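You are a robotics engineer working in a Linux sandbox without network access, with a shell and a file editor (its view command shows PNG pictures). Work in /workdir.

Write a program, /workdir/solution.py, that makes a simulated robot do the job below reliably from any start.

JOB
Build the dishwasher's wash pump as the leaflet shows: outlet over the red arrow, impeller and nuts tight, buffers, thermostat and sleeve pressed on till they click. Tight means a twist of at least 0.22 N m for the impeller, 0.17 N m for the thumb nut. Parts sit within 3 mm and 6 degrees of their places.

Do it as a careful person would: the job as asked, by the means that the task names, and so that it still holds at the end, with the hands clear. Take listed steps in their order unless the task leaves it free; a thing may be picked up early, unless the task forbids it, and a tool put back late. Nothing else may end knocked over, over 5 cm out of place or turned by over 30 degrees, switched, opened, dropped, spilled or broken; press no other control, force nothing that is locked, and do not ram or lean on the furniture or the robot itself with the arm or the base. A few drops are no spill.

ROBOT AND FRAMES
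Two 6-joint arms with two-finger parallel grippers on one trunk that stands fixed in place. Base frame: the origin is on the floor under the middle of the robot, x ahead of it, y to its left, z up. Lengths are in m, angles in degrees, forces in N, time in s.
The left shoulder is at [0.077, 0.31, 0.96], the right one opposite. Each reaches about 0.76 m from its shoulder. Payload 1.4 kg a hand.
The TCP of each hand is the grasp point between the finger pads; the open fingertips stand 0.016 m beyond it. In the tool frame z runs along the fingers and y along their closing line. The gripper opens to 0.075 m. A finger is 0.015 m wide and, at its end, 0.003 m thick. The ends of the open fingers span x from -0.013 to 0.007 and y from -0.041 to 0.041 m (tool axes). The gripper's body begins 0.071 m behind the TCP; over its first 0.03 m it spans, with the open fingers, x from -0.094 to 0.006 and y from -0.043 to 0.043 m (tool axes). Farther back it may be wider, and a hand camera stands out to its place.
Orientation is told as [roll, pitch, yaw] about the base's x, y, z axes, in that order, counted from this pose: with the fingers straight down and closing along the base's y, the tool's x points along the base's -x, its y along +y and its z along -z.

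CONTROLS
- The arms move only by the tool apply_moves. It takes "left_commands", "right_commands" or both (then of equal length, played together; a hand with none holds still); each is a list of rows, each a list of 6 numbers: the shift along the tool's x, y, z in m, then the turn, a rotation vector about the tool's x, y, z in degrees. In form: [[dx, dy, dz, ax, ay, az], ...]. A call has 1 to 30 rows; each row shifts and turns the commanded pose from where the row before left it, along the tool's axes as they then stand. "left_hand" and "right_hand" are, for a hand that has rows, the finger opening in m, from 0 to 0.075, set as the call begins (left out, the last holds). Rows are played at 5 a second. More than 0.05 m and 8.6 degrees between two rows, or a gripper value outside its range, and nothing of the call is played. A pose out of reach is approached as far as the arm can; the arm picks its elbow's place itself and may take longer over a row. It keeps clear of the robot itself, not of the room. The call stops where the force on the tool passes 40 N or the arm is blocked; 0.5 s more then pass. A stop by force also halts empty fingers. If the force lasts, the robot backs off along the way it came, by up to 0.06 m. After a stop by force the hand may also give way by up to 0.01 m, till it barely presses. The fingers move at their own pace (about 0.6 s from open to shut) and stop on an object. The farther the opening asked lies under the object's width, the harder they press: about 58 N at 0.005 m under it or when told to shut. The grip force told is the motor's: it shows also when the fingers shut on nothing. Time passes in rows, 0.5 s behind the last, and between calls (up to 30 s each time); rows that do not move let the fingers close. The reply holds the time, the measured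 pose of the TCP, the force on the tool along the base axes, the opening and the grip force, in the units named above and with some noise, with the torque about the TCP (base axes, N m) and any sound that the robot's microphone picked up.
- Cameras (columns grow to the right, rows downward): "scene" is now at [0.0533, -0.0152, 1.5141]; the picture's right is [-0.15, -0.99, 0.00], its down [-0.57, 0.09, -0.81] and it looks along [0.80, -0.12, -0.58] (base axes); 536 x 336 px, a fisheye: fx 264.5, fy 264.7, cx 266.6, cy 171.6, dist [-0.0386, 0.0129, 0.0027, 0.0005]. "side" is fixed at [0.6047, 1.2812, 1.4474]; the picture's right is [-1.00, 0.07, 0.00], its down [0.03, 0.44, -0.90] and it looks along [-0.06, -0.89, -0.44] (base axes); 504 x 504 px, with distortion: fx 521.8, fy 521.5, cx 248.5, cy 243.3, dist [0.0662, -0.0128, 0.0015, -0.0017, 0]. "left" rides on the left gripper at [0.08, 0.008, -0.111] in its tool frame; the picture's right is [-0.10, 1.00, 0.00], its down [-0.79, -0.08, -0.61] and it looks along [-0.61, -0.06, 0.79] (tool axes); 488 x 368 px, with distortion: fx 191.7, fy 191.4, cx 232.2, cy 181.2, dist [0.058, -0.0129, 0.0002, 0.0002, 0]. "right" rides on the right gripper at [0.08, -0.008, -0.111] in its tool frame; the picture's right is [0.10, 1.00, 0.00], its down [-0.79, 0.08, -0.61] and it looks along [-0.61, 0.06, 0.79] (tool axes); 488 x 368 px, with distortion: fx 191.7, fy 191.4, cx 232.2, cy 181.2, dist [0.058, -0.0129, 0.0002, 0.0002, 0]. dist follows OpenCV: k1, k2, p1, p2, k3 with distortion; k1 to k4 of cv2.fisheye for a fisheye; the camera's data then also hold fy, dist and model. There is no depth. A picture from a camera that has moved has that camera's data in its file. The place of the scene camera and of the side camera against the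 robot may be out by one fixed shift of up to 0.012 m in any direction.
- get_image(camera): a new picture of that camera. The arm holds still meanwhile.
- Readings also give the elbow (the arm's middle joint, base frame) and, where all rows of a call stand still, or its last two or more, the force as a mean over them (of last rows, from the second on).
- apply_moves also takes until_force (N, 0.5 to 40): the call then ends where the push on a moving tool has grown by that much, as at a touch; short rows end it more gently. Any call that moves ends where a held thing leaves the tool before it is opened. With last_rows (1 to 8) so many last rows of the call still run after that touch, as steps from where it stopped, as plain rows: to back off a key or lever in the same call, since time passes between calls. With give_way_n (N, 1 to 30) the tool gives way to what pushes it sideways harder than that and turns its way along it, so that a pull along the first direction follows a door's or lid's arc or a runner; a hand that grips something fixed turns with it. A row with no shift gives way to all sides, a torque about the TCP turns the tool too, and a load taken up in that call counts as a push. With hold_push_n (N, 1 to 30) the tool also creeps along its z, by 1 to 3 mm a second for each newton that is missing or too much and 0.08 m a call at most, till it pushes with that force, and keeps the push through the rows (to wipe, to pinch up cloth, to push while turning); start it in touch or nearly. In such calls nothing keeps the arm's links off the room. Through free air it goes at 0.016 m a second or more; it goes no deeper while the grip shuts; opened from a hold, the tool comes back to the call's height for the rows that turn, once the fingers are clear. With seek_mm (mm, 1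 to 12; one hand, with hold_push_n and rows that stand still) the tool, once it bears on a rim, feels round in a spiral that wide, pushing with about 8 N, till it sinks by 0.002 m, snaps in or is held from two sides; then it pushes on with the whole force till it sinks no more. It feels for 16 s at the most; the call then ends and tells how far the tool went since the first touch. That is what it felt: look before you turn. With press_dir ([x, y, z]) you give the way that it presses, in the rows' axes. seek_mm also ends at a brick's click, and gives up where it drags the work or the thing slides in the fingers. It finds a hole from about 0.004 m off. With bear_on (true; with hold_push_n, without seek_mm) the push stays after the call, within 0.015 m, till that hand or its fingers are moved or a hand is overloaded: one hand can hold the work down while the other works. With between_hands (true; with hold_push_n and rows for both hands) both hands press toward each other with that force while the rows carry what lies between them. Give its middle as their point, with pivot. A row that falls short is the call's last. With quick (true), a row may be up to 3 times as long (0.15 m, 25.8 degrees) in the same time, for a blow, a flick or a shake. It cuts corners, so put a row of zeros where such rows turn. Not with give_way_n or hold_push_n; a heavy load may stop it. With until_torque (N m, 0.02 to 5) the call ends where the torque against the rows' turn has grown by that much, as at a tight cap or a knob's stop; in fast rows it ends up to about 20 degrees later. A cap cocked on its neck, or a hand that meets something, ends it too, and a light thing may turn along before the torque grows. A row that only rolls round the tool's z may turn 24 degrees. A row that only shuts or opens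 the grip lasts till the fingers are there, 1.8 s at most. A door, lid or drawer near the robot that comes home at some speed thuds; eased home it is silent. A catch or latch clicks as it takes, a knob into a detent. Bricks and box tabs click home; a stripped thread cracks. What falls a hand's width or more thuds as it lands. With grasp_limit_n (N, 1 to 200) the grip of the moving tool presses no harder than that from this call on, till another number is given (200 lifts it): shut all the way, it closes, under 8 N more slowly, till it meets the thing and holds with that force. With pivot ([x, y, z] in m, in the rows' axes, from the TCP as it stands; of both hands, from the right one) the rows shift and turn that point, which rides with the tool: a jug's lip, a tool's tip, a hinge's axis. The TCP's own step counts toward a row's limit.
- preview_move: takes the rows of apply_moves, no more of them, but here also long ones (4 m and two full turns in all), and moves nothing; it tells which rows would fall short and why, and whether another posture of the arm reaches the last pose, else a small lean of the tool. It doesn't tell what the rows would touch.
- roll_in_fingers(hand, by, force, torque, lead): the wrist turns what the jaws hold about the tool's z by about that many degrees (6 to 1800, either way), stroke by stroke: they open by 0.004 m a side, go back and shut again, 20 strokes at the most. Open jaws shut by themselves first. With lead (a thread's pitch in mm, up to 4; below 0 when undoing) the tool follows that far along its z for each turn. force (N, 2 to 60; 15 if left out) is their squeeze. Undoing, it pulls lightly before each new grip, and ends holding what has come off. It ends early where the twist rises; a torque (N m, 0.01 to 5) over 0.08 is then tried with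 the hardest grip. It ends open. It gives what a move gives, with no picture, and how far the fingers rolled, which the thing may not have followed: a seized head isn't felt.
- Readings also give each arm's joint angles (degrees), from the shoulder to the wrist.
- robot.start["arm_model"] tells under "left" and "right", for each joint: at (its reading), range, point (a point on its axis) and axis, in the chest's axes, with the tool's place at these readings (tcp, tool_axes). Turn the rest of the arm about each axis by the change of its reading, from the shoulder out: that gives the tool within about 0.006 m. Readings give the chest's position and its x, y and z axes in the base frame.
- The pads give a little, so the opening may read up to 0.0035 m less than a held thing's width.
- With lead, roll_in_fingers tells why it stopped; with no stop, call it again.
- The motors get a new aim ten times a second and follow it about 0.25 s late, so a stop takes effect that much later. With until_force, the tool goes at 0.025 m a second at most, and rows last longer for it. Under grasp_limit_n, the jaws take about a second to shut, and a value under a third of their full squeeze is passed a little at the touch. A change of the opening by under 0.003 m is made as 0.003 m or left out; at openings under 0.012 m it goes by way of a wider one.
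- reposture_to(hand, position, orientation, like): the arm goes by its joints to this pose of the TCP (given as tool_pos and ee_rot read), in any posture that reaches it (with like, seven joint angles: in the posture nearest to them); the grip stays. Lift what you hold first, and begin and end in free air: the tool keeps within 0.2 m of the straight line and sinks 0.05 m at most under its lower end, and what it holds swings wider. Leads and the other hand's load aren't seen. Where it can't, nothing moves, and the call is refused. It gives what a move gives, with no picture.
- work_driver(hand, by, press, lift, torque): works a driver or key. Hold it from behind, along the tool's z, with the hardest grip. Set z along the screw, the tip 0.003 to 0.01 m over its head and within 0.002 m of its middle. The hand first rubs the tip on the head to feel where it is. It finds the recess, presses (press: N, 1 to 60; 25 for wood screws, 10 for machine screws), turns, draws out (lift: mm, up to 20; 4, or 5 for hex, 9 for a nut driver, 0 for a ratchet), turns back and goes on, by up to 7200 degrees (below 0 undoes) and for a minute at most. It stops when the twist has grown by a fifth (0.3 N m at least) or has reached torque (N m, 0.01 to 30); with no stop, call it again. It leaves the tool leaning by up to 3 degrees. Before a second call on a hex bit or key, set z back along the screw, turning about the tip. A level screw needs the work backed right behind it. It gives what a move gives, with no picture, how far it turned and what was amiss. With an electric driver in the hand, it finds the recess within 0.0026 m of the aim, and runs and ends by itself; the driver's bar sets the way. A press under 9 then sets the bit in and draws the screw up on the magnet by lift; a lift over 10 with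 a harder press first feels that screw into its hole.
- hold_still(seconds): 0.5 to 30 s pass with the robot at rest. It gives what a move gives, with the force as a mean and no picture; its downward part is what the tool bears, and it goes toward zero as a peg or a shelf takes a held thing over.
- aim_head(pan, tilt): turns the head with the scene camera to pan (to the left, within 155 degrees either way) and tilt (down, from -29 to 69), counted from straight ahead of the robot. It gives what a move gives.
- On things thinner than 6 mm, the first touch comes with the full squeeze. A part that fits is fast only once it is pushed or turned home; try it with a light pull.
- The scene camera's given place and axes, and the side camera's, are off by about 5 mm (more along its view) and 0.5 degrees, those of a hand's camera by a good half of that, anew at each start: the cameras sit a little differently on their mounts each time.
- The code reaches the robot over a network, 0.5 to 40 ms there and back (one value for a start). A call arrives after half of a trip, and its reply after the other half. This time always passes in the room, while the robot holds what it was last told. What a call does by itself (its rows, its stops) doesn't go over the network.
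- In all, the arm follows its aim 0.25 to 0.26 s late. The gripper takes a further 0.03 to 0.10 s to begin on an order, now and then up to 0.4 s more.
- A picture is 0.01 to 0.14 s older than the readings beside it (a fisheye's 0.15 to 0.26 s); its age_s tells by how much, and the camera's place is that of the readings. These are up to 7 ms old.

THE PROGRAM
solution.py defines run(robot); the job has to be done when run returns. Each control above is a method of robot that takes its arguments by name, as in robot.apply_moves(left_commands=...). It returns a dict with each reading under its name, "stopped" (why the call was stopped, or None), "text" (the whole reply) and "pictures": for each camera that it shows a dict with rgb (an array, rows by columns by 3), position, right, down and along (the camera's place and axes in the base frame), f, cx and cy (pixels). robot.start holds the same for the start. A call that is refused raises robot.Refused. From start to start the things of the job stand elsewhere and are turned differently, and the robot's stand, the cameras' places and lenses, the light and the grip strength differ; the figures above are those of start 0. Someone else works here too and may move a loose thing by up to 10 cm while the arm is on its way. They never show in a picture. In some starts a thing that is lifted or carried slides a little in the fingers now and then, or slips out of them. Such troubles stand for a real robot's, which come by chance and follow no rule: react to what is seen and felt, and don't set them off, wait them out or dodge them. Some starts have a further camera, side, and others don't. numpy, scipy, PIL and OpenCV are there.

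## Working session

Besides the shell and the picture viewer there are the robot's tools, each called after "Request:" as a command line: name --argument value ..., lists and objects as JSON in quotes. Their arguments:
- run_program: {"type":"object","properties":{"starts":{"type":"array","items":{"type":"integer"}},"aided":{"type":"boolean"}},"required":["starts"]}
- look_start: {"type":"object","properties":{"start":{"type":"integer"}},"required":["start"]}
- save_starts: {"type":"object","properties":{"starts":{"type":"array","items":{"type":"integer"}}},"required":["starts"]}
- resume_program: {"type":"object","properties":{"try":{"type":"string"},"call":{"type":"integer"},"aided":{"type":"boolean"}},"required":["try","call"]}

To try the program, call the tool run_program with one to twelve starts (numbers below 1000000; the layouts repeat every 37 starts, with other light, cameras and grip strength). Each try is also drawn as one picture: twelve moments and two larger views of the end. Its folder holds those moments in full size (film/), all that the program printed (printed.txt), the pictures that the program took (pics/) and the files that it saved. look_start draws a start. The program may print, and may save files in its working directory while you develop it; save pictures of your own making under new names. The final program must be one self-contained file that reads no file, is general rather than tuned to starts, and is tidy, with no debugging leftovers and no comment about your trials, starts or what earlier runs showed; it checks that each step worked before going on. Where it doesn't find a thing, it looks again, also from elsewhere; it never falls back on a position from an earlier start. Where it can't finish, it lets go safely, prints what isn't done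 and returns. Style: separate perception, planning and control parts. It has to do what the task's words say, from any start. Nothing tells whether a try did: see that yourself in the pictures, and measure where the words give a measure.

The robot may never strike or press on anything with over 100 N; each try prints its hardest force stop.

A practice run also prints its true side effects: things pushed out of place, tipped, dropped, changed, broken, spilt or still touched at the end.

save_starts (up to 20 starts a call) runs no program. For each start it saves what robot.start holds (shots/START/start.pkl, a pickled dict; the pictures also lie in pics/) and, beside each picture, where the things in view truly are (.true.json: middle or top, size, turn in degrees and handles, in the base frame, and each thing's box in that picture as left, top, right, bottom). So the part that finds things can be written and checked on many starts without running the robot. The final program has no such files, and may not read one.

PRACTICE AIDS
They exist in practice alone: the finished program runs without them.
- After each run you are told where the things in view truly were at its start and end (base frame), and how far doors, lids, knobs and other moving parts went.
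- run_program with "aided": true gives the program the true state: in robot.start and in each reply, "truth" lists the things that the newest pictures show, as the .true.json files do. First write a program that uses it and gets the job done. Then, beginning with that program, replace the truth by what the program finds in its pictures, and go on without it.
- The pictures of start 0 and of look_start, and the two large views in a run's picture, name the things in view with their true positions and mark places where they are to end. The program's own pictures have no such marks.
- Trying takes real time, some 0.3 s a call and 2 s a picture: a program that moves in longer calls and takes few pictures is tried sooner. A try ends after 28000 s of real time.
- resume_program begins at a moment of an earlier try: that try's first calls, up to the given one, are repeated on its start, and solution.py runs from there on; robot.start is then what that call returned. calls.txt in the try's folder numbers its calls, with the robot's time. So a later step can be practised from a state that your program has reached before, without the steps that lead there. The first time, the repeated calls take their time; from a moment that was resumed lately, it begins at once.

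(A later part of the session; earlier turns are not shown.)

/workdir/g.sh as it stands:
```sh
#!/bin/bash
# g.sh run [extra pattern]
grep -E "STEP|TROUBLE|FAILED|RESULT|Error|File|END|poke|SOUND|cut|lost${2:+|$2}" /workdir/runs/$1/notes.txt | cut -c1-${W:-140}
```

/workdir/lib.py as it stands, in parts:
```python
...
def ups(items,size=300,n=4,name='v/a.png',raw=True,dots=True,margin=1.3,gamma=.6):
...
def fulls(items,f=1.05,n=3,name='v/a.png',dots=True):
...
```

```bash
cd /workdir; grep -v creep runs/028_start112/notes.txt | cut -c1-160 | head -130; cat lib.py
```

```text
   6    6.4 motor 0.62
   8   12.8 look left {}
   9   12.8 look right {}
   9   12.8 turns thermostat [0.68 0.44] [ 0.05 -0.05]
   9   12.8 survey missing ['housing', 'buffer', 'nut']
  11   31.0 look left {}
  12   31.0 look right {}
  12   31.0 survey missing ['housing', 'nut']
  14   41.0 look left {}
  15   41.0 look right {}
  15   41.0 survey missing ['housing', 'nut']
  17   47.8 look left {}
  18   47.8 refit thermostat 0.28 0.66 [-1.43  0.32  0.   -0.02  0.   -2.75]
  18   47.8 look right {}
  18   47.8 turns housing [-0.1   0.05  0.12] [-0.04  0.01  0.03]
  18   47.8 survey missing []
  18   47.8 motor at [421.13 -77.11 739.99] -0.00
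  20   61.0 look right {motor:0.64}
  22   62.4 look right {motor:0.64}
  28   68.3 at grip motor [2.25 1.08 0.94] [ 0.81 -0.54 -2.46] [-2.1 -0.9  0.2]
  29   69.4 gripped motor 7.40 54.90
  36   78.7 dragged 60.01 51.41 9.36
  40   82.2 look right {motor:0.66}
  40   82.2 motor at [387.33 -30.78 740.  ] 2.65
  40   82.2 motor now [387.33 -30.78 740.  ]
  40   82.2 STEP 0 buffer 209.47 43.05
  40   82.2 plan buffer right 15.18 motor lean 8.00
  42   86.8 look right {buffer:-1.00}
  44   88.2 look right {buffer:-1.00}
  46   89.8 refit buffer 0.20 0.79 [-1.16 -6.53  0.01  0.02  0.05  0.  ]
  46   89.8 look right {buffer:0.79}
  46   89.8 plan buffer right 12.35 motor lean 8.00
  48   92.8 look right {buffer:-1.00}
  50   94.2 refit nut 0.41 0.53 [ 0.02  0.89 -0.01 -0.03  0.03  0.  ]
  50   94.2 look right {buffer:-1.00}
  52   95.8 look right {buffer:-1.00}
  52   95.8 plan buffer right 12.33 motor lean 8.00
  54   98.7 look right {buffer:-1.00}
  56  100.0 look right {buffer:-1.00}
  58  101.6 look right {buffer:-1.00}
  58  101.6 plan buffer right 12.33 motor lean 8.00
  60  104.6 look right {buffer:-1.00}
  62  105.9 look right {buffer:-1.00}
  64  107.5 look right {buffer:-1.00}
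  64  107.5 plan buffer right 12.30 motor lean 8.00
  66  110.1 look right {buffer:-1.00}
  68  111.4 look right {buffer:-1.00}
  70  113.0 look right {buffer:-1.00}
  70  113.0 plan buffer right 12.33 motor lean 8.00
  72  115.6 look right {buffer:-1.00}
  74  116.9 look right {buffer:-1.00}
  76  118.5 look right {buffer:-1.00}
  76  118.5 plan buffer right 12.35 motor lean 8.00
  78  121.1 look right {buffer:-1.00}
  80  122.5 look right {buffer:-1.00}
  82  124.0 look right {buffer:-1.00}
  82  124.0 TROUBLE the buffer could not be taken up
  86  130.7 plan buffer right 12.36 motor lean 8.00
  88  136.6 look right {buffer:-1.00}
  90  138.0 look right {buffer:-1.00}
  92  139.6 look right {buffer:-1.00}
  92  139.6 plan buffer right 12.37 motor lean 8.00
  94  142.3 look right {buffer:-1.00}
  96  143.4 look right {buffer:-1.00}
  98  145.0 look right {buffer:-1.00}
  98  145.0 plan buffer right 12.39 motor lean 8.00
 100  147.7 look right {buffer:-1.00}
 102  149.1 look right {buffer:-1.00}
 104  150.7 look right {buffer:-1.00}
 104  150.7 plan buffer right 12.43 motor lean 8.00
 106  153.5 look right {buffer:-1.00}
 108  154.9 look right {buffer:-1.00}
 110  156.5 look right {buffer:-1.00}
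 110  156.5 plan buffer right 12.42 motor lean 8.00
 112  159.0 look right {buffer:-1.00}
 114  160.4 look right {buffer:-1.00}
 116  161.9 look right {buffer:-1.00}
 116  161.9 plan buffer right 12.42 motor lean 8.00
 118  164.9 look right {buffer:-1.00}
 120  166.3 look right {buffer:-1.00}
 122  167.8 look right {buffer:-1.00}
 122  167.8 plan buffer right 12.45 motor lean 8.00
 124  170.8 look right {buffer:-1.00}
 126  172.2 look right {buffer:-1.00}
 128  173.8 look right {buffer:-1.00}
 128  173.8 TROUBLE the buffer could not be taken up
 132  180.5 plan buffer right 12.44 motor lean 8.00
 134  186.7 look right {buffer:-1.00}
 136  188.1 look right {buffer:-1.00}
 138  189.7 look right {buffer:-1.00}
 138  189.7 plan buffer right 12.46 motor lean 8.00
 140  192.5 look right {buffer:-1.00}
 142  193.9 look right {buffer:-1.00}
 144  195.5 look right {buffer:-1.00}
 144  195.5 plan buffer right 12.46 motor lean 8.00
 146  198.3 look right {buffer:-1.00}
 148  199.7 look right {buffer:-1.00}
 150  201.3 look right {buffer:-1.00}
 150  201.3 plan buffer right 12.47 motor lean 8.00
 152  204.2 look right {buffer:-1.00}
 154  205.6 look right {buffer:-1.00}
 156  207.2 look right {buffer:-1.00}
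 156  207.2 plan buffer right 12.46 motor lean 8.00
 158  210.2 look right {buffer:-1.00}
 160  211.6 look right {buffer:-1.00}
 162  213.2 look right {buffer:-1.00}
 162  213.2 plan buffer right 12.47 motor lean 8.00
 164  216.0 look right {buffer:-1.00}
 166  217.4 look right {buffer:-1.00}
 168  219.0 look right {buffer:-1.00}
 168  219.0 plan buffer right 12.47 motor lean 8.00
 170  221.8 look right {buffer:-1.00}
 172  223.2 look right {buffer:-1.00}
 174  224.8 look right {buffer:0.72}
 174  224.8 TROUBLE the buffer could not be taken up
 178  231.5 plan buffer right 12.48 motor lean 8.00
 180  237.6 look right {buffer:-1.00}
 182  239.0 look right {buffer:-1.00}
 184  240.6 look right {buffer:-1.00}
 184  240.6 plan buffer right 12.48 motor lean 8.00
 186  243.2 look right {buffer:-1.00}
 188  244.7 look right {buffer:-1.00}
 190  246.3 refit buffer 0.47 0.64 [ 0.53  0.74  0.02  0.03 -0.03  0.  ]
 190  246.3 look right {buffer:0.64}
 190  246.3 plan buffer right 12.98 motor lean 8.00
 192  249.2 look right {buffer:-1.00}
 194  250.6 look right {buffer:-1.00}
 196  252.2 look right {buffer:-1.00}
 196  252.2 plan buffer right 12.97 motor lean 8.00
 198  255.1 look right {buffer:-1.00}
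import glob,pickle,json,sys,time
for _f in sorted(glob.glob('/workdir/src/[a-y]_*.py'))+['/workdir/src/dev.py']: exec(compile(open(_f).read(),_f,'exec'))
np.set_printoptions(precision=2,suppress=True,linewidth=200)
from geo import start,truth,save,tile,loadpic
def overlay(world,view,things,box=None,f=3,gamma=.7,flip=True,dots=True):
    im=(255*(view.rgb/255)**gamma).astype(np.uint8);W,H=view.size
    F=Fitter(world,view);S=F.sample(things);px=np.concatenate([l[0] for l in F.linearise(S,world.state)]) if S else np.zeros((0,2))
    if flip: im=im[::-1,::-1];px=np.array([W-1,H-1])-px
    if box is None: box=(0,0,W,H)
    x0,y0,x1,y1=box;im=cv2.resize(np.ascontiguousarray(im[y0:y1,x0:x1]),None,fx=f,fy=f,interpolation=cv2.INTER_CUBIC)
    if dots:
        for u in (px-[x0,y0]+.5)*f-.5: cv2.circle(im,(int(u[0]*16),int(u[1]*16)),int(5*f+2),(255,0,255),-1,cv2.LINE_AA,4)
    return im
def readlog(d):
    f=open(f'/workdir/runs/{d}/log.pkl','rb');L=[]
    while True:
        try: L.append(pickle.load(f))
        except EOFError: return L
def plot(series,name='v/a.png',n=3,size=(520,360)):
    ims=[];C=[(200,0,0),(0,140,0),(0,0,220),(200,120,0),(160,0,160),(0,150,150),(90,90,90)]*3
    for title,sets in series:
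        im=np.full((size[1],size[0],3),255,np.uint8);A=np.concatenate([np.c_[x,y] for x,y in sets]);lo,hi=A.min(0),A.max(0)+1e-9
        f=lambda p:((p-lo)/(hi-lo)*(size[0]-40,-(size[1]-50))+(20,size[1]-20)).astype(int)
        z=f(np.zeros(2));cv2.line(im,(0,int(z[1])),(size[0],int(z[1])),(200,200,200));cv2.line(im,(int(z[0]),0),(int(z[0]),size[1]),(200,200,200))
        for (x,y),c in zip(sets,C):
            for p in f(np.c_[x,y]): cv2.circle(im,tuple(map(int,p)),2,c,-1)
        cv2.putText(im,f'{title} x[{lo[0]:.2f},{hi[0]:.2f}] y[{lo[1]:.2f},{hi[1]:.2f}]',(4,16),0,.5,(0,0,0));ims.append(im)
    save(name,tile(ims,n))
NAMES={'wash motor':'motor','slinger ring':'slinger','housing gasket':'gasket','pump housing':'housing','motor capacitor':'capacitor','thumb nut':'nut','inlet sleeve':'sleeve','rubber buffer':'buffer'}
def truth_poses(s):
    out=[]
    for t in truth(s%37):
        n=NAMES.get(t['name'],t['name']);c=np.array(t['centre'])*1000;R=rotation(Z*(t['yaw']+90)*DEG)
        if n=='seal plate': c-=R@[10,0,0]
        if n=='housing': c-=R@[10,-7.5,0]
        out.append((n,c,t))
    return out
class Replay:
    def __init__(s,L): s.L=L;s.start=L[0][2]
def replay(d):
    L=readlog(d);w=World(L[0][2]);rig=Rig(Replay(L),w)
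    def pics():
        for name,kw,r in L[1:]:
            if name!='get_image': rig.take(r);continue
            rig.robot.get_image=lambda camera:r
            yield kw['camera'],rig.picture(kw['camera'])
    return w,rig,pics()
def crop(w,v,th,size=200,dots=True,things=None,margin=1.5,gamma=.7):
    c=transform(w.relative(th,v.camera),th.shape.middle);u=v.project(c)
    r=int(np.clip(np.hypot(th.shape.radius,th.shape.height/2)*margin*v.focal[0]/max(c[2],30),12,170));W,H=v.size
    x,y=int(W-1-u[0]),int(H-1-u[1]);x=int(np.clip(x,r,W-r));y=int(np.clip(y,r,H-r));f=size/(2*r)
    im=(255*(v.rgb/255)**gamma).astype(np.uint8)[::-1,::-1];im=cv2.resize(np.ascontiguousarray(im[y-r:y+r,x-r:x+r]),(size,size),interpolation=cv2.INTER_CUBIC)
    F=Fitter(w,v);S=F.sample(things or [th])
    if dots and S:
        for k,l in enumerate(F.linearise(S,w.state)):
            for p in (np.array([W-1,H-1])-l[0]-[x-r,y-r]+.5)*f-.5: cv2.circle(im,(int(p[0]*16),int(p[1]*16)),14,(255,0,255) if S[k].thing is th else (0,255,255),-1,cv2.LINE_AA,4)
    return im
def lags(d):
    L=readlog(d);cmd={h:reported_tool(L[0][2],h) for h in SIGN}
    for n,(name,kw,r) in enumerate(L[1:],1):
        if name=='reposture_to': cmd[kw['hand']]=pose(np.array(kw['position'])*1000,Rotation.from_euler('xyz',kw['orientation'],degrees=True).as_matrix()@FINGERS_DOWN)
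        if name!='apply_moves': continue
        for h in SIGN:
            if h+'_commands' in kw:
                for row in kw[h+'_commands']: cmd[h]=cmd[h]@pose(np.array(row[:3])*1000,rotation(np.array(row[3:])*DEG))
                yield n,h,cmd[h],r
def looks(d):
    L=readlog(d);f=open(f'/workdir/runs/{d}/looks.pkl','rb');w=World(start(int(d.split('start')[1])%37) if 'pictures' not in L[0][2] or len(L[0][2]['pictures'])<3 else L[0][2])
    while True:
        try: n,cam,wanted,a,b=pickle.load(f)
        except EOFError: return
        b['cov']=a['cov'];yield n,w,(lambda:View(L[n][2]['pictures'][cam],w.cameras[cam])),[w.things[k] for k in wanted],a,b
def show(items,size=260,n=6,name='v/a.png',raw=False,margin=1.5):
    ims=[]
    for d,ns in items:
        for k,w,v,wanted,a,b in looks(d):
            if k in ns and wanted:
                load_world(w,b);v=v();th=wanted[0]
                if th.parent is None: load_world(w,a)
                if raw: ims.append(crop(w,v,th,size,False,margin=margin))
                ims.append(crop(w,v,th,size,things=w.found(),margin=margin));cv2.putText(ims[-1],f'{d[9:]}:{k}{v.camera.name[0]}',(3,14),0,.5,(255,255,0))
    save(name,tile(ims,n))
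def upright(w,v,th,size=300,margin=1.35,dots=True,gamma=.6,things=None):
    # virtual pinhole looking at the part, its axis up
    C=w.relative(th,v.camera);m=transform(C,th.shape.middle);z=m/norm(m);up=C[:3,2]-z*(C[:3,2]@z);up/=norm(up);x=np.cross(z,up);R=np.c_[x,-up,z]
    half=np.hypot(th.shape.radius,th.shape.height/2)*margin/norm(m);g=(np.arange(size)+.5)/size*2-1
    rays=np.stack(np.meshgrid(g*half,g*half,1.),-1)[:,:,0]@R.T*100
    im=(255*(np.clip(v.read(v.rgb,v.project(rays),cv2.INTER_CUBIC),0,255)/255)**gamma).astype(np.uint8)
    if dots:
        for S in Fitter(w,v).sample(things or [th]):
            p=transform(w.relative(S.thing,v.camera),S.points)@R
            for u in (p[:,:2]/p[:,2:]/half+1)/2*size-.5: cv2.circle(im,(int(u[0]*16),int(u[1]*16)),14,(255,0,255) if S.thing is th else (0,255,255),-1,cv2.LINE_AA,4)
    cv2.putText(im,f'{size/2/half/norm(m):.1f}px/mm',(3,size-5),0,.4,(255,255,0))
    return im
def ups(items,size=300,n=4,name='v/a.png',raw=True,dots=True,margin=1.3,gamma=.6):
    ims=[]
    for d,ns in items:
        for k,w,v,wanted,a,b in looks(d):
            if k in ns and wanted:
                load_world(w,b);v=v();th=wanted[0]
                if th.parent is None: load_world(w,a)
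                for o in [False]*raw+[True]*dots: ims.append(upright(w,v,th,size,margin,o,gamma,w.found()))
                cv2.putText(ims[-1],f'{d[9:]}:{k}{v.camera.name[0]}',(3,14),0,.5,(255,255,0))
    save(name,tile(ims,n))
def spot(w,v,base,p,half=14,size=240,dots=False,gamma=.6):
    th=Node.__new__(Node);th.name='x';th.parent=base;th.local=pose(np.subtract(p,(0,0,half/2)));th.slots=w.floor.slots;th.shape=Shape([Tube(0,half*.86,0,half)])
    return upright(w,v,th,size,1,dots,gamma,w.found())
def spots(items,p,half=14,size=240,n=6,dots=False,name='v/a.png'):
    ims=[]
    for d,ns in items:
        for k,w,v,wanted,a,b in looks(d):
            if k in ns:
                load_world(w,b);v=v()
                for o in {False,dots}: ims.append(spot(w,v,w.motor,p,half,size,o))
                cv2.putText(ims[-1],f'{d[9:]}:{k}{v.camera.name[0]}',(3,14),0,.5,(255,255,0))
    if name: save(name,tile(ims,n))
    return ims
def fulls(items,f=1.05,n=3,name='v/a.png',dots=True):
    ims=[]
    for d,ns in items:
        for k,w,v,wanted,a,b in looks(d):
            if k in ns:
                load_world(w,b);v=v();ims.append(overlay(w,v,w.found(),None,f,dots=dots));cv2.putText(ims[-1],f'{d[9:]}:{k}{v.camera.name[0]}',(3,14),0,.5,(255,255,0))
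            if k>=max(ns): break
    save(name,tile(ims,n))

def world_at(d,n):
    last=None
    for k,w,v,wanted,a,b in looks(d):
        if k>n: break
        last=b
    load_world(w,last);return w
def seat_of(w,k):
    step=STEPS[k];base=w.motor if step.base=='motor' else next(t for t in w.parts if t.name==step.base)
    j=Job.__new__(Job);j.world=w;j.fitted=[base];return j.seat_for(step)
```

```bash
cd /workdir; cat src/e_find.py | sed -n 26,330p
```

```text
def least_merit(thing):
    """From which merit a find is believed; a fallen part is examined afterwards in any case."""
    return SEEN - .05 * (thing.fallen and thing.name in TIPPED)


class Finder(Fitter):
    """Finds things in one picture, and judges whether they are where they are believed to be."""

    RANGE = 480.

    def pixels_of(self, points):
        return self.view.project(transform(inverse(self.world.pose(self.view.camera)), points))

    def colour_match(self, thing):
        """How well the picture has the thing's colours where they should show. A gripper close
        over it casts a shade."""
        world, view, matches = self.world, self.view, []
        there, eye = world.pose(thing), world.place(view.camera)
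        reach = min(norm(world.place(hand) - transform(there, thing.shape.middle)) for hand in world.hands.values())
        shade = np.clip((90 - reach) / 60, 0, 1.1)
        for patch in paint_of(thing.name, there):
            points = transform(there, ring(patch.radius, patch.height))
            pixels = self.pixels_of(points)
            shown = view.contains(pixels) & ~self.hidden(points, eye, thing)
            if is_lying(there):
                shown[np.argsort(norm(points - eye))[4:]] = False
            if shown.sum() > 2:
                matches.append(likeness(view.read(view.tones, pixels[shown][None]), patch, shade).mean())
        return np.mean(matches) if matches else 1.

    def share_in_view(self, thing):
        world = self.world
        cloud = thing.shape.cloud[::len(thing.shape.cloud) // 60 + 1]
        points, eye = transform(world.pose(thing), cloud), world.place(self.view.camera)
        seen = transform(inverse(world.pose(self.view.camera)), points)
        return np.mean(self.view.contains(self.view.project(seen)) & (seen[:, 2] > .45 * norm(seen))
                       & (norm(seen) < self.RANGE) & ~self.hidden(points, eye, thing))

    def merit(self, thing):
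        """Fits a thing with all that rides on it; how believable the result is, from 0 to 1."""
        quality = self.fit(self.world.family(thing)).get(thing, 0)
        return quality * (.4 + .6 * self.colour_match(thing))

    def best_fit(self, thing, guesses, deviation):
        """Tries poses in the room for a thing; the best merit with its pose. Changes nothing."""
        world, before, results = self.world, self.world.snapshot(), [(0, None)]
        for guess in guesses:
            world.lay(thing, guess, deviation)
            merit = self.merit(thing) * min(1, self.share_in_view(thing) + .35)
            results.append((merit, world.pose(thing)))
            world.restore(before)
        return max(results, key=lambda result: result[0])

    def vacant(self, places, radius, fallen):
        """At which places could a part of this radius lie, among the things that have been found?
        Only one that has fallen gets into a ring or onto the motor's base."""
        world = self.world
        if fallen:
            points = np.concatenate([transform(world.pose(thing), thing.shape.cloud) for thing in world.found()
                                     if thing not in world.trays and not isinstance(thing.parent, Hand)])
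            points = points[points[:, 2] > world.support_height(points) + 1]
            return cKDTree(points[:, :2]).query(places[:, :2])[0] > 4
        result = world.motor_margin(places) < 0
        for other in world.parts:
            if other.parent is world.bench:
                apart = norm((places - transform(world.pose(other), other.shape.middle))[:, :2])
                result &= apart > .8 * (min(radius, 46) + min(other.shape.radius, 46))
        return result

    def free_spots(self, fallen, cell=2.5):
        """Vacant places on the bench and the trays that are in the picture and near enough."""
        world = self.world
        grid = np.stack(np.meshgrid(np.arange(TABLE_FRONT, LEAFLET_FOOT - 12, cell),
                                    np.arange(-TABLE_SIDE, TABLE_SIDE, cell), 0), -1).reshape(-1, 3)
        spots = transform(world.pose(world.bench), grid)
        seen = transform(inverse(world.pose(self.view.camera)), spots)
        spots = spots[(norm(seen) < self.RANGE) & (seen[:, 2] > .45 * norm(seen))]
        spots = spots[self.view.contains(self.pixels_of(spots))]
        spots = spots[self.vacant(spots, 0, fallen)]
        spots[:, 2] = world.support_height(spots)
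        return spots

    def likely_spots(self, name, rest, spots, count):
        """The spots where a part's colour and the edge of its rim show best."""
        view, patch = self.view, paint_of(name, rest)[0]
        likeness = cv2.dilate(view.likeness(patch), np.ones((2, 2), np.uint8))
        if is_lying(rest):
            points = spots[:, None] + transform(rest, Z * patch.height) + ring(2.5, .7 * patch.radius)
        else:
            points = spots[:, None] + transform(rest, ring(patch.radius, patch.height))
        colour = np.zeros(0)
        for batch in np.array_split(points, len(points) // 30000 + 1):
            colour = np.r_[colour, view.read(likeness, self.pixels_of(batch)).mean(axis=1)]
        chosen = np.argsort(-colour)[:20000]
        chosen = chosen[colour[chosen] > .35]
        spots, score = spots[chosen], colour[chosen]
        if len(spots) and not is_lying(rest):
            faces = [(t.bottom if is_tipped(rest) else t.top, t) for t in SHAPES[name].tubes]
            level, tube = min(faces, key=lambda face: abs(face[0] - patch.height)
                              + 9 * (not face[1].inner <= patch.radius <= face[1].outer))
            rim = self.pixels_of(spots[:, None] + transform(rest, ring(tube.outer, level, 24)))
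            along = np.roll(rim, 1, axis=1) - np.roll(rim, -1, axis=1)
            score = score * view.edge_score(rim, along[..., ::-1] * (1, -1), 1) / 24
        best = []
        while len(best) < count and len(spots) and score.max() > .17:
            best.append(spots[score.argmax()])
            apart = norm(spots - best[-1]) > 12
            spots, score = spots[apart], score[apart]
        return best

    def likely_turns(self, thing, poses):
        """Of poses that differ by a turn, the few that agree best with the picture."""
        world, before, scores = self.world, self.world.snapshot(), []
        for guess in poses if len(poses) > 2 else ():
            world.lay(thing, guess, np.zeros(6))
            lines = self.linearise(self.sample([thing]), world.state)
            scores.append(self.colour_match(thing) * sum(
                self.view.edge_score(pixels[None], normals, 2)[0] / len(pixels)
                for pixels, normals, *_ in lines))
        world.restore(before)
        return [poses[k] for k in np.argsort(scores)[-2 - len(poses) // 8:]] or poses

    def on_rim(self, thing, place):
        """Could a part at this place be lying partly on a tray's rim?"""
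        return abs(self.world.tray_margin(place) - 1.5) < thing.shape.radius + 1.5

    def candidates(self, thing, spots):
        count = 3 + 3 * PARTS.count(thing.name) + 3 * thing.fallen
        for poses in resting_ways(thing.name, thing.fallen):
            for spot in self.likely_spots(thing.name, poses[0], spots, count):
                guesses = self.likely_turns(thing, [pose(spot) @ rest for rest in poses])
                deviation = spread(3, .3, .3, 8 * (len(poses) > 1))
                merit, there = self.best_fit(thing, guesses, deviation)
                if thing.shape.radius < 25 and self.on_rim(thing, spot):
                    tilted, other = self.best_fit(thing, [raised(g, 3) for g in guesses],
                                                  deviation + spread(1, 3, 15, 0))
                    if tilted > merit + .05:
                        merit, there, deviation = tilted - .05, other, deviation + spread(1, 3, 10, 0)
                if merit > least_merit(thing) and all(norm(spot - mirage) > 12 for mirage in thing.mirages):
                    yield merit, thing.name, there, deviation

    def find(self, things):
        """Looks for these lost parts; each place goes to the kind that explains it best."""
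        world, things = self.world, sorted(things, key=lambda thing: not thing.fallen)
        kinds = {thing.name: thing for thing in reversed(things)}
        spots = {fallen: self.free_spots(fallen) for fallen in {thing.fallen for thing in things}}
        found = [candidate for thing in kinds.values() if len(spots[thing.fallen])
                 for candidate in self.candidates(thing, spots[thing.fallen])]
        for merit, name, there, deviation in sorted(found, key=lambda c: -c[0]):
            thing = next((t for t in things if t.name == name and t.parent is None), None)
            if thing and self.vacant(transform(there, [thing.shape.middle]), thing.shape.radius, thing.fallen)[0]:
                before = world.snapshot()
                world.lay(thing, there, deviation)
                if self.merit(thing) * min(1, self.share_in_view(thing) + .35) < least_merit(thing) - .03:
                    world.restore(before)
                else:
                    thing.votes = 0.
                    self.check_turn(thing)

    def outlet_score(self, housing):
        """How well the edges of the socket and the outlet show, which tell the lugs apart."""
        for samples in self.sample([housing]):
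            pixels, normals, *_ = self.linearise([samples], self.world.state)[0]
            points, along = samples.points, transform(inverse(OUTLET), samples.points)
            telling = (((norm(points[:, :2] - SOCKET) < 8) & (points[:, 2] > 47))
                       | ((norm(along[:, :2]) < 14) & (along[:, 2] > 47)))
            return np.sum(self.view.nearest_edges(pixels, normals, 1.2)[1][telling] - .3) / 20
        return 0.

    def check_turn(self, thing, closely=True):
        """Weighs the turns in which a thing has nearly the same outline, and takes the likeliest."""
        world, local, before = self.world, thing.local, self.world.snapshot()
        if thing.name == 'housing':
            turns, score = [turned(Z * k * 120 * DEG) for k in range(3)], self.outlet_score
        elif thing.name == 'thermostat' and is_lying(local) and closely:
            body = pose(Z * PAINT[thing.name][0].height)
            turns, score = [pose(), body @ turned(local[2, :3] * np.pi) @ inverse(body)], self.merit
        else:
            return
        scores = []
        for turn in turns:
            thing.local, world.known = local @ turn, {}
            world.loosen(thing, spread(1, 0, 0, 3))
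            scores.append(score(thing))
            world.restore(before)
        nearness = min(200 / norm(world.relative(thing, self.view.camera)[:3, 3]), 1.3) ** 2
        votes = .85 * thing.votes + nearness * (np.array(scores) - np.mean(scores))
        if closely or votes.argmax(): note('turns', thing.name, np.array(scores), votes)
        thing.votes, thing.local = np.roll(votes, -votes.argmax()), local @ turns[votes.argmax()]
        world.known = {}

    def find_motor(self):
        """Looks for the motor all over the mat."""
        world, self.RANGE = self.world, np.inf
        for turn in bearing(world.motor.local[:, 0]) + np.array([0, 18, -18, 36, -36, 54, -54, 72, -72, 90, -90]) * DEG:
            guesses = [world.pose(world.bench) @ pose((x, y, 0), rotation(Z * turn))
                       for x in range(-150, 91, 30) for y in range(-90, 91, 30)]
            merit, there = self.best_fit(world.motor, guesses, spread(12, .05, .02, 5))
            note('motor', merit)
            if merit > SEEN:
                world.lay(world.motor, there, spread(5, .05, .02, 2))
                self.fit(world.family(world.motor))
                return True
        return False

    def find_on_seat(self, thing, seat):
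        """Looks for a lost part along the way down its seat. True if it is there."""
        world, deviation = self.world, spread(1, 2.5, 2, 1)
        guesses = [raised(world.pose(seat.base) @ seat.local, height) for height in np.arange(0, seat.gate, 5)]
        merit, there = self.best_fit(thing, guesses, deviation)
        note('on seat', thing.name, merit)
        if merit > SEEN:
            world.put(thing, seat.base, inverse(world.pose(seat.base)) @ there, deviation)
        return merit > SEEN

    def ways_to_lie(self, thing, present, deviation):
        """One pose for each way in which a fallen part may lie at its present place."""
        middle = transform(present, thing.shape.middle)
        if abs(rest_tilt(thing.name, tilt_of(present)) - tilt_of(present)) > 10 * DEG:
            yield present
        for poses in resting_ways(thing.name, fallen=True):
            guesses = self.likely_turns(thing, [self.world.set_over(thing, rest, middle) for rest in poses])
            there = self.best_fit(thing, guesses, deviation)[1]
            if there is not None:
                yield there
                if is_lying(there):
                    centre = pose(transform(there, thing.shape.middle))
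                    yield centre @ turned(Z * np.pi) @ inverse(centre) @ there

    def weigh_rests(self, thing, rivals):
        """Takes the likeliest way in which a fallen part lies, by this picture and by earlier ones.
        The rivals, which are handed on from one picture to the next, are summed merits with poses."""
        world, deviation = self.world, spread(3, .4, 1, 6)
        present, thing.parent, world.known = world.pose(thing), None, {}
        self.update()
        rivals = rivals or [(0, there) for there in self.ways_to_lie(thing, present, deviation)] or [(0, present)]
        fits = [self.best_fit(thing, [there], deviation) for _, there in rivals]
        rivals = sorted(((score + merit, there if fitted is None else fitted)
                         for (score, there), (merit, fitted) in zip(rivals, fits)), key=lambda rival: -rival[0])
        note('rests', thing.name, [(round(score, 2), round(tilt_of(there) / DEG), round(bearing(there[:, 2]) / DEG)) for score, there in rivals])
        world.lay(thing, rivals[0][1], deviation)
        self.merit(thing)
        return rivals

    def refit(self, thing, merit):
        """Lets a thing that may have been nudged or have slipped settle anew, if that fits better."""
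        world, before = self.world, self.world.snapshot()
        if thing.parent is world.bench:
            world.loosen(thing, spread(7, .2, .1, 3 if thing.shape.radius > 40 else 12))
        elif isinstance(thing.parent, Hand):
            sight = thing.local[:3, 3] - world.cameras[thing.parent.side].local[:3, 3]
            depth = 5 * (thing.parent is not self.view.camera.parent)
            world.loosen(thing, SLIDE * 4, 5 * DEG, depth * sight / norm(sight))
        else:
            world.loosen(thing, spread(1.5, 3, 4, 1))
        better = self.merit(thing)
        if better > max(merit + .08, SEEN):
            note('refit', thing.name, merit, better, difference(thing.local, dict((t, l) for t, _, l in before[2])[thing]) / np.repeat([1, DEG], 3))
            return better
        world.restore(before)
        return merit

    def update(self, wanted=()):
        """Fits all things in view and looks for the parts that are not where they were.
        Returns the merit of each thing that shows well enough to be judged."""
        world, camera = self.world, self.view.camera
        hand = camera.parent
        if isinstance(hand, Hand) and hand.opening > FULL_OPENING - .5:
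            self.fit([hand.fingers])
        shown = [sample.thing for sample in self.sample(world.found())]
        doubts = {thing: world.doubt(thing, camera) for thing in shown}
        resting = [thing for thing in shown if not isinstance(thing.parent, Hand)]
        surest = min((doubts[thing] for thing in resting), default=0)
        anchors = [thing for thing in resting if doubts[thing] < 1.5 * surest + .7]
        quality = self.fit(anchors)
        for thing in sorted(set(shown) - set(anchors), key=doubts.get):
            quality.update(self.fit([thing]))
        merits = {}
        for thing in quality:
            if self.share_in_view(thing) > (.3 if thing in wanted else .7):
                merits[thing] = quality[thing] * (.4 + .6 * self.colour_match(thing))
                if thing in wanted or merits[thing] < SEEN and thing.parent is world.bench:
                    merits[thing] = self.refit(thing, merits[thing])
                if thing.parent is world.bench or thing in wanted and not isinstance(thing.parent, Hand):
                    self.check_turn(thing, thing in wanted)
        for thing in world.parts:
            if thing.parent is world.bench and thing in merits:
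                thing.misses = thing.misses + 1 if merits[thing] < GONE else 0
                if thing.misses > (thing not in wanted):
                    note('lost', thing.name, merits[thing])
                    thing.parent, thing.misses, thing.strayed = None, 0, True
                    self.find([thing])
        return merits
```

```bash
cd /workdir; export OMP_NUM_THREADS=1 OPENBLAS_NUM_THREADS=1; python -c "
from lib import *
fulls([('028_start112',[9,18,42,44,46,48,50,52,174])],1.05,3)"
```

```text
(no output)
```

View /workdir/v/a.png

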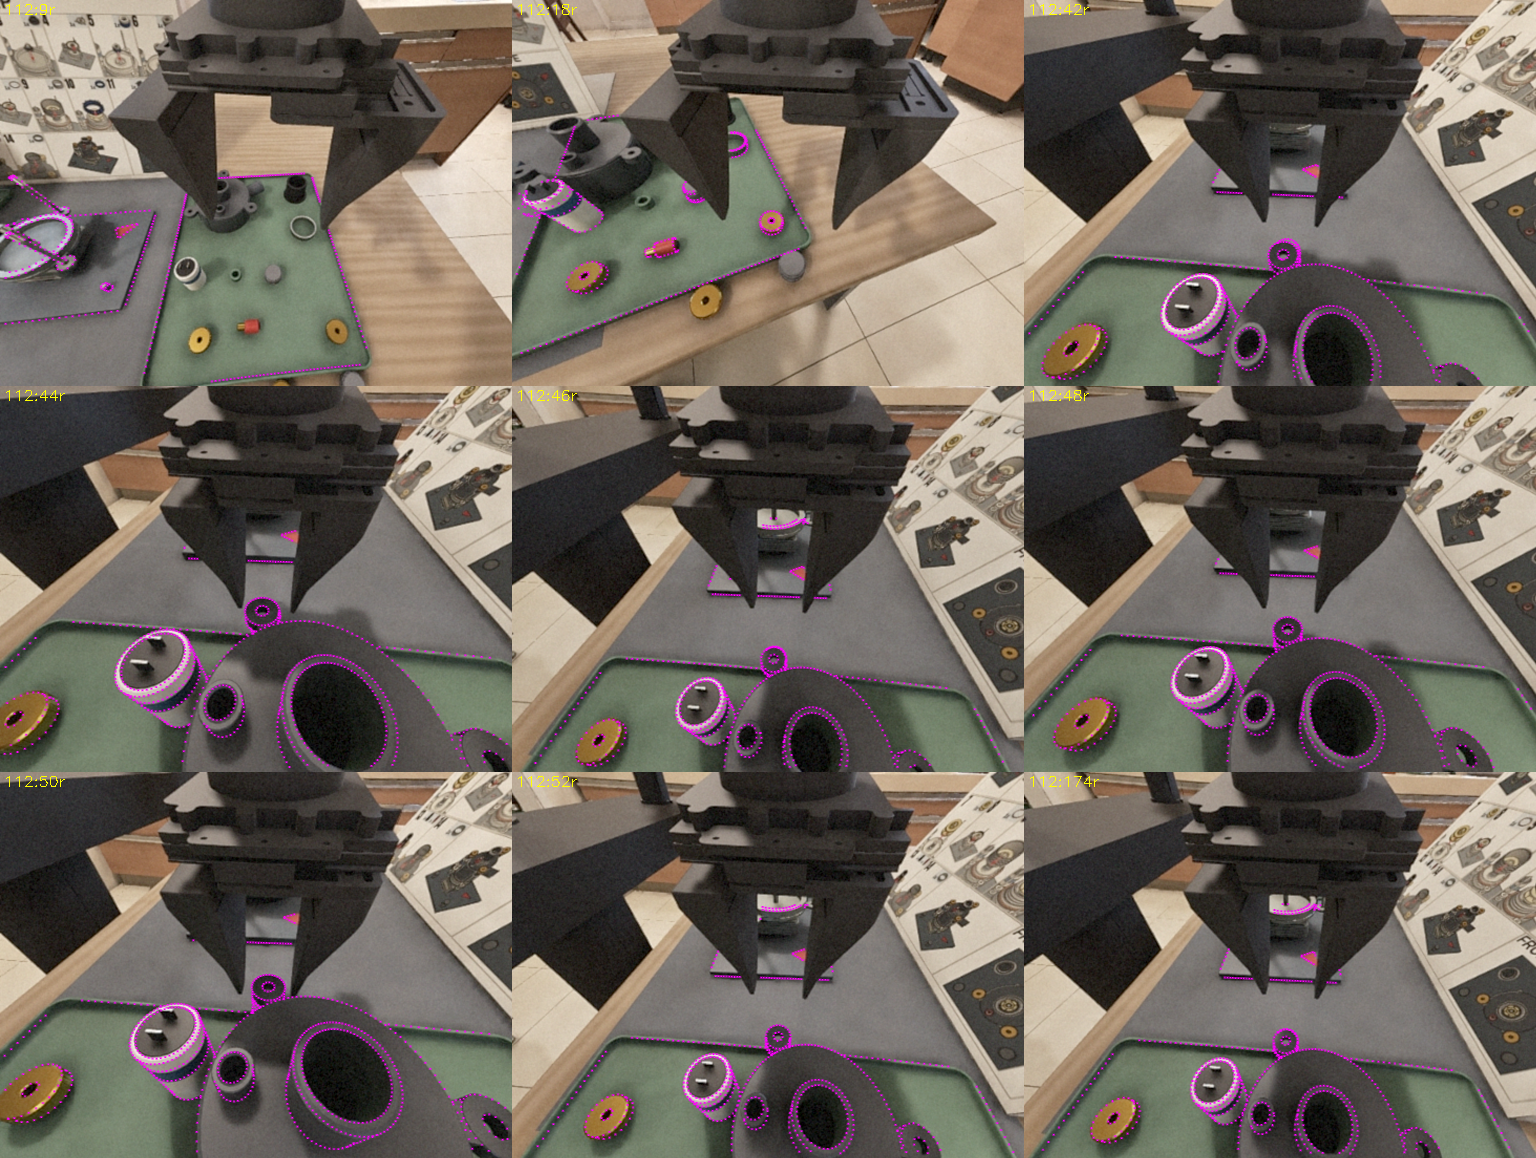

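```bash
cd /workdir; export OMP_NUM_THREADS=1 OPENBLAS_NUM_THREADS=1; awk '$1>=407 && $1<=478' runs/028_start119/notes.txt | grep -v creep | cut -c1-170; python -c "
from lib import *
ups([('028_start119',range(440,461))],220,6)"
```

```text
 407  457.5 look right {seal seat:0.62}
 407  457.5 RESULT seal seat merit 0.66 [1.05 1.05 0.93] [-1.62  0.9   0.01] z 67.43 
 407  457.5 STEP 6 spring seal 906.80 75.70
 407  457.5 plan spring seal left 18.21 motor lean 15.00
 409  462.4 look left {spring seal:0.60}
 411  463.8 look left {spring seal:0.51}
 417  468.9 at grip spring seal [-1.79 -0.36  0.29] [ 0.18  0.   -0.17] [ 0.6  0.6 -0.6]
 418  470.3 gripped spring seal 21.80 37.20
 420  471.4 look left {spring seal:0.52}
 420  471.4 in hand [-1.66 -0.04 -0.25] [ 0.08 -2.52 -0.06]
 422  475.0 look left {spring seal:0.56 motor:0.58}
 423  475.0 refit spring seal 0.53 0.67 [ 1.04  0.05 -0.72  0.11  6.13  0.02]
 423  475.0 look right {spring seal:0.67 motor:0.52}
 423  475.0 brought [ 1.4  -1.35  1.31] [-2.82 -3.64 -0.02] ['0.56', '0.67'] ['0.58', '0.60', '0.52', '0.51']
 424  476.8 steer 32.20 h 25.15 [ 1.73 -1.06] [-1.81 -2.73 -0.02] [ 6.2 -4.6  0.5]
 425  476.8 look left {spring seal:0.55}
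 426  476.8 refit spring seal 0.45 0.55 [-0.49  0.08 -2.81  0.27  3.06 -0.04]
 426  476.8 look right {spring seal:0.55}
 427  478.4 steer 29.20 h 28.62 [ 0.63 -0.85] [-1.13 -2.34 -0.02] [ 5.2 -4.4 -0.7]
 428  479.1 steer 29.20 h 28.20 [ 1.22 -0.12] [-1.14 -2.36 -0.02] [ 3.1 -2.7 -0.3]
 429  479.9 steer 29.20 h 28.73 [-0.18 -0.07] [-1.16 -1.83 -0.01] [ 0.7 -1.7 -0.8]
 430  479.9 look left {spring seal:0.57}
 431  479.9 look right {spring seal:0.54}
 432  481.3 steer 26.40 h 30.06 [-0.92 -0.17] [1.37 0.26 0.01] [-5.4  4.3 -0.7]
 433  482.3 steer 26.40 h 24.59 [ 0.38 -0.26] [ 0.99 -0.34  0.  ] [-3.4  3.2 -0.9]
 434  483.0 steer 26.40 h 24.68 [0.68 0.06] [ 0.9  -0.44  0.  ] [-2.5  1.6 -0.3]
 435  483.8 steer 26.40 h 24.73 [ 0.44 -0.06] [ 0.73 -0.44  0.  ] [-1.3  0.   0.2]
 436  484.7 steer 22.23 h 24.48 [ 0.11 -0.38] [ 0.66 -0.62  0.  ] [-2.8  1.8  1.1]
 437  485.7 steer 19.73 h 24.20 [-0.04 -0.4 ] [ 0.46 -0.85 -0.  ] [-1.6  1.6  2.3]
 438  487.0 wiggle 0 h 24.21 at [-0.69 -0.19] for [0.96 0.  ] pull 1.20 [ 1.49 -1.32  5.2 ]
 439  488.4 wiggle 1 h 21.80 at [-0.97  2.45] for [-0.87  0.52] pull 1.63 [ 1.58 -1.64  4.09]
 440  489.3 steer 19.30 h 20.51 [ 0.35 -2.74] [-0.13 -0.61 -0.  ] [-0.1 -0.3  4.5]
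 441  489.3 look left {spring seal:0.50}
 442  489.3 refit spring seal 0.38 0.50 [-2.36 -0.07  1.16  0.09  5.68  0.09]
 442  489.3 look right {spring seal:0.50}
 442  489.3 THREADED spring seal
 443  491.0 steer 11.67 h 19.76 [-1.43  0.95] [-1.66 -2.49 -0.01] [ 5.8 -4.2  1. ]
 443  491.0 down 19.76
 444  492.4 press 3.00 [-1.15  1.15  4.69] [-1.12 -0.37 -0.95] [ 0.01  0.13 -0.18]
 445  493.7 press 6.50 [-2.67  2.15  8.36] [-0.17  0.1  -3.18] [ 0.22  0.28 -0.11]
 446  495.1 press 10.00 [-0.93  1.14 11.52] [-0.47 -0.31 -8.75] [ 0.38  0.55 -0.09]
 447  496.4 press 11.00 [-0.97  0.96 11.5 ] [  0.15   0.46 -19.34] [ 0.65  0.68 -0.02]
 448  497.8 press 12.00 [ 0.17  0.27 17.39] [  0.88  -0.27 -21.46] [ 0.31  0.32 -0.03]
 449  499.1 press 15.50 [-1.48  0.7  18.95] [ -0.11  -0.58 -24.68] [ 0.23  0.26 -0.03]
 450  500.5 press 16.50 [-1.28  1.32 20.9 ] [  0.44   0.01 -27.01] [ 0.11 -0.    0.03]
 453  503.7 eased [ 1.4 -2.2  0.4]
 456  505.8 refit spring seal 0.46 0.56 [-0.14  0.18 -6.98 -6.94 -9.66  0.22]
 456  505.8 look left {spring seal:0.56}
 457  505.8 look right {spring seal:-1.00}
 459  507.6 look left {spring seal:-1.00}
 460  507.6 look right {spring seal:-1.00}
 460  507.6 RESULT spring seal merit 0.56 [  1.11  -1.74 -14.45] [10.18  8.85  0.16] z 64.05 
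 460  507.6 TROUBLE no hand can bring the spring seal to its place
 464  532.7 TROUBLE no hand can take up the spring seal
 470  556.5 look left {}
 470  556.5 turns thermostat [0.51 0.27] [ 0.02 -0.02]
 471  556.5 look right {}
 471  556.5 survey missing []
 473  565.0 look left {}
 473  565.0 rests spring seal [(np.float64(0.3), 119, 144), (np.float64(0.25), 90, 180), (np.float64(0.24), 90, 0), (np.float64(0.21), 180, 0), (np.float64(0.11), 0, 0)]
 475  570.2 lost thermostat 0.19
 475  570.2 look left {}
 475  570.2 rests spring seal [(np.float64(0.44), 119, 144), (np.float64(0.39), 90, 0), (np.float64(0.37), 90, 180), (np.float64(0.32), 180, 0), (np.float64(0.25), 0, 0)]
 477  573.1 look left {}
 477  573.1 rests spring seal [(np.float64(0.61), 119, 144), (np.float64(0.55), 0, 48), (np.float64(0.55), 90, 180), (np.float64(0.55), 90, 0), (np.float64(0.5), 180, 0)]
 477  573.1 examined spring seal None 
 477  573.1 TROUBLE the spring seal is not where it seemed to be
```

View /workdir/v/a.png

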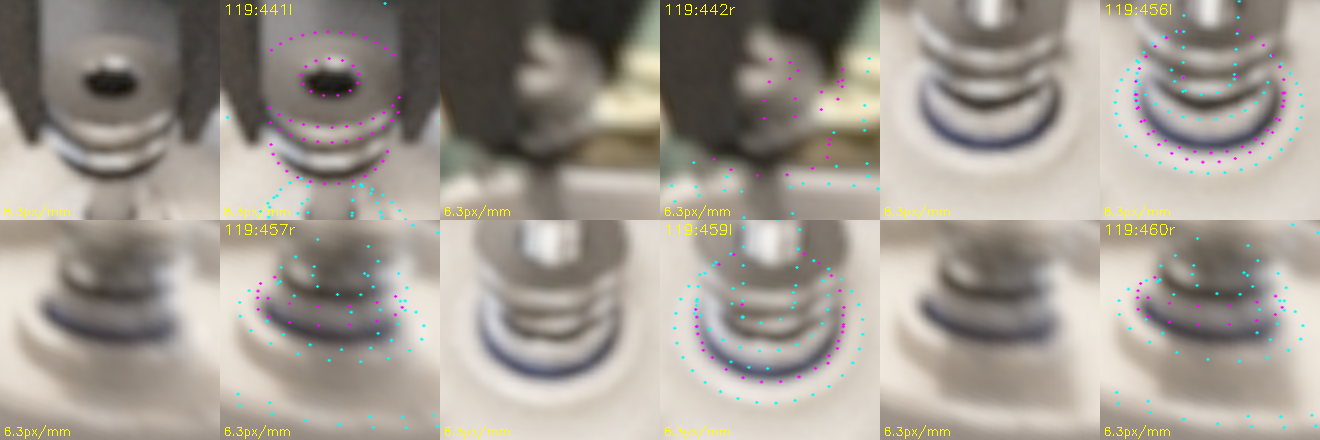

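```bash
cd /workdir; for s in 137 142; do echo "== $s"; W=150 ./g.sh 028_start$s 'plan|examined|search|SLACK' | tail -75; done
```

```text
== 137
 917 1227.8 plan gasket left 15.84 seal plate lean 15.00
 950 1260.3 RESULT gasket merit 0.65 [ 0.12 -0.09  5.93] [-0.02  0.07 -0.  ] z 73.04 
 950 1260.3 poke gasket right lean 15.10
 975 1290.4 RESULT gasket merit 0.59 [-0.04 -0.02  6.04] [-0.31  0.25  0.  ] z 73.15 
 975 1290.4 poke gasket left lean 15.11
1000 1323.3 RESULT gasket merit 0.62 [-0.43  0.79  2.68] [1.83 0.68 0.  ] z 69.81 
1000 1323.3 poke gasket right lean 15.72
1028 1358.4 RESULT gasket merit 0.62 [-0.99 -0.58  0.68] [ 0.21 -1.95 -0.01] z 67.80 
1028 1358.4 STEP 9 heater tube 2436.91 210.61
1028 1358.4 plan heater tube left 19.11 seal plate lean 15.00
1076 1407.6 RESULT heater tube merit 0.68 [-0.88  0.74  0.44] [-0.29  0.56 -0.  ] z 67.57 
1076 1407.6 STEP 10 guide ring 2518.03 217.16
1076 1407.6 plan guide ring left 15.75 heater tube lean 15.00
1121 1449.0 RESULT guide ring merit 0.58 [-0.55 -0.12 -0.43] [ 0.47 -0.48 -0.  ] z 89.19 
1121 1449.0 STEP 11 housing 2604.22 225.20
1121 1449.0 plan housing right 12.71 motor lean 42.00
1167 1502.3 RESULT housing merit 0.54 [-0.07 -0.73  1.5 ] [-0.43 -0.31 -0.01] z 72.00 
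1167 1502.3 STEP 12 nut 2737.87 231.29
1167 1502.3 plan nut right 16.83 motor lean 22.00
1291 1680.1 RESULT nut merit 0.65 [ 0.47  0.06 -0.07] [-1.63  2.74 -0.03] z 117.93 
1291 1680.1 STEP 13 nut 3496.82 244.60
1295 1689.8 examined nut [[  -0.03    0.04    1.  ]
1295 1689.8 plan nut right 17.96 motor lean 15.00
1395 1844.8 RESULT nut merit 0.68 [-0.1  -1.    1.66] [3.59 2.1  0.04] z 119.66 
1395 1844.8 STEP 14 nut 4387.65 253.85
1395 1844.8 plan nut right 18.44 motor lean 15.00
1486 1984.3 RESULT nut merit 0.65 [-1.13 -0.14  1.15] [-2.07 -5.15 -0.13] z 119.15 
1510 2013.3 RESULT nut merit 0.64 [3.14 2.87 9.41] [3.36 0.56 0.05] z 127.41 
1510 2013.3 plan nut right 15.34 motor lean 22.00
1529 2038.9 TROUBLE the nut does not get over its place
1564 2087.0 RESULT nut merit 0.66 [-0.12 -1.2   1.16] [ 2.96  2.08 -0.05] z 119.16 
1564 2087.0 SLACK 26.67
1590 2122.9 RESULT nut merit 0.61 [-0.14  0.04  1.75] [ 2.31 -0.87  0.02] z 119.75 
1590 2122.9 SLACK 52.50
1590 2122.9 STEP 15 thermostat 6128.72 288.04
1590 2122.9 plan thermostat right 10.44 housing lean 50.51
1618 2160.3 FAILED 15 time is up
  File "solution.py", line 3204, in run
  File "solution.py", line 3086, in carry_out
  File "solution.py", line 3063, in attempt
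  File "solution.py", line 3026, in drive_home
  File "solution.py", line 2646, in run_down
  File "solution.py", line 2578, in sink
  File "solution.py", line 2566, in steer
  File "solution.py", line 2236, in creep
  File "solution.py", line 2067, in glide
    self.play({side: aims for side, (aims, _) in plans.items()}, **options)
  File "solution.py", line 2050, in play
  File "solution.py", line 3159, in call
    if s.clock>2600 or time.time()-s.t>6200: raise RuntimeError('time is up')
RuntimeError: time is up
  File "solution.py", line 3204, in run
  File "solution.py", line 3086, in carry_out
  File "solution.py", line 3063, in attempt
  File "solution.py", line 3026, in drive_home
  File "solution.py", line 2646, in run_down
  File "solution.py", line 2578, in sink
  File "solution.py", line 2566, in steer
  File "solution.py", line 2236, in creep
  File "solution.py", line 2067, in glide
    self.play({side: aims for side, (aims, _) in plans.items()}, **options)
  File "solution.py", line 2050, in play
  File "solution.py", line 3159, in call
    if s.clock>2600 or time.time()-s.t>6200: raise RuntimeError('time is up')
RuntimeError: time is up
  File "solution.py", line 3211, in run
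    try: job.withdraw(job.seat_for((left or STEPS)[0]))
  File "solution.py", line 3113, in withdraw
  File "solution.py", line 2982, in recover
  File "solution.py", line 2092, in ease
  File "solution.py", line 2050, in play
  File "solution.py", line 3159, in call
    if s.clock>2600 or time.time()-s.t>6200: raise RuntimeError('time is up')
RuntimeError: time is up
1619 2161.3 END 6212.98 292.54
== 142
 962 1233.8 RESULT nut merit 0.60 [0.17 0.51 1.11] [ 0.79 -0.17 -0.  ] z 119.11 
 962 1233.8 STEP 14 nut 3165.95 193.63
1013 1308.1 TROUBLE the nut is not to be found
1029 1342.4 examined nut None 
1029 1342.4 TROUBLE the nut is not where it seemed to be
1046 1382.0 examined nut None 
1046 1382.0 TROUBLE the nut is not where it seemed to be
1062 1417.8 examined nut None 
1062 1417.8 TROUBLE the nut is not where it seemed to be
1078 1454.6 examined nut None 
1078 1454.6 TROUBLE the nut is not where it seemed to be
1094 1490.7 examined nut None 
1094 1490.7 TROUBLE the nut is not where it seemed to be
1111 1529.8 examined nut [[  -0.02    0.      1.  ]
1111 1529.8 plan nut right 15.11 motor lean 15.00
1117 1547.2 lost nut 0.22
1170 1619.8 TROUBLE the nut is not to be found
1185 1652.7 examined nut None 
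1185 1652.7 TROUBLE the nut is not where it seemed to be
1199 1682.0 examined nut [[  -0.59   -0.81    0.01]
1199 1682.0 plan nut right 0.03 bench lean 44.50
1201 1686.8 lost nut 0.18
1203 1691.4 lost nut 0.26
1212 1715.1 examined nut [[  -0.98    0.18    0.01]
1212 1715.1 plan nut right 5.16 bench lean 107.42
1222 1733.4 cut stopped in row 3 (right hand): the held thing left the tool; the commanded pose is now the measured one []
1223 1734.1 TROUBLE stopped in row 3 (right hand): the held thing left the tool; the commanded pose is now the measured one
1225 1735.9 search nut [[  -0.      0.      1.  ]
1233 1750.8 examined nut [[   0.06   -0.02    1.  ]
1233 1750.8 plan nut right 13.75 motor lean 8.00
1315 1879.1 RESULT nut merit 0.63 [-0.22 -1.32  1.14] [ 4.23  1.25 -0.02] z 119.15 
1335 1905.8 RESULT nut merit 0.66 [-0.73  0.04  1.87] [ 1.29  0.66 -0.01] z 119.87 
1335 1905.8 SLACK 14.00
1353 1933.8 RESULT nut merit 0.61 [0.13 0.45 1.42] [ 1.59 -0.56  0.  ] z 119.42 
1353 1933.8 SLACK 15.00
1353 1933.8 STEP 15 thermostat 4671.21 320.59
1353 1933.8 plan thermostat right 11.74 housing lean 69.81
1390 1971.8 RESULT thermostat merit 0.70 [ 0.2   0.03 -2.32] [ 5.93 -0.4  -0.02] z 121.32 
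1405 1993.5 SOUND heard snap
1412 1998.8 RESULT thermostat merit 0.50 [-0.06  0.14 -1.63] [ 1.18  1.09 -0.01] z 122.00 
1412 1998.8 STEP 16 sleeve 4834.99 329.33
1416 2007.2 examined sleeve [[   0.01    0.02    1.  ]
1416 2007.2 plan sleeve right 14.02 housing lean 29.00
1465 2053.2 RESULT sleeve merit 0.61 [-0.36 -0.24  2.41] [ 0.04 -0.28 -0.  ] z 120.94 
1465 2053.2 poke sleeve left lean 15.34
1489 2081.8 SOUND heard snap
1492 2085.2 cut stopped in row 2 (left hand): the held thing left the tool; the commanded pose is now the measured one []
1493 2086.0 TROUBLE stopped in row 2 (left hand): the held thing left the tool; the commanded pose is now the measured one
1494 2087.3 SOUND heard pop
1498 2094.2 poke sleeve left lean 15.24
1499 2099.7 SOUND heard thud, thud, thud, thud
1515 2119.8 search sleeve None 
1517 2127.1 search sleeve [[  0.24   0.97  -0.1 ]
1519 2134.4 examined sleeve None 
1519 2134.4 TROUBLE the sleeve is not where it seemed to be
1538 2173.0 examined sleeve None 
1538 2173.0 TROUBLE the sleeve is not where it seemed to be
1569 2249.9 examined sleeve None 
1569 2249.9 TROUBLE the sleeve is not where it seemed to be
1580 2272.9 examined sleeve None 
1580 2272.9 TROUBLE the sleeve is not where it seemed to be
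1596 2304.4 examined sleeve None 
1596 2304.4 TROUBLE the sleeve is not where it seemed to be
1612 2338.5 examined sleeve None 
1612 2338.5 TROUBLE the sleeve is not where it seemed to be
1628 2372.5 examined sleeve None 
1628 2372.5 TROUBLE the sleeve is not where it seemed to be
1641 2400.9 examined sleeve None 
1641 2400.9 TROUBLE the sleeve is not where it seemed to be
1657 2433.6 examined sleeve None 
1657 2433.6 TROUBLE the sleeve is not where it seemed to be
1657 2433.6 FAILED 16 the sleeve is not where it seemed to be
  File "solution.py", line 3204, in run
  File "solution.py", line 3097, in carry_out
1661 2442.6 END 5571.92 436.83
```

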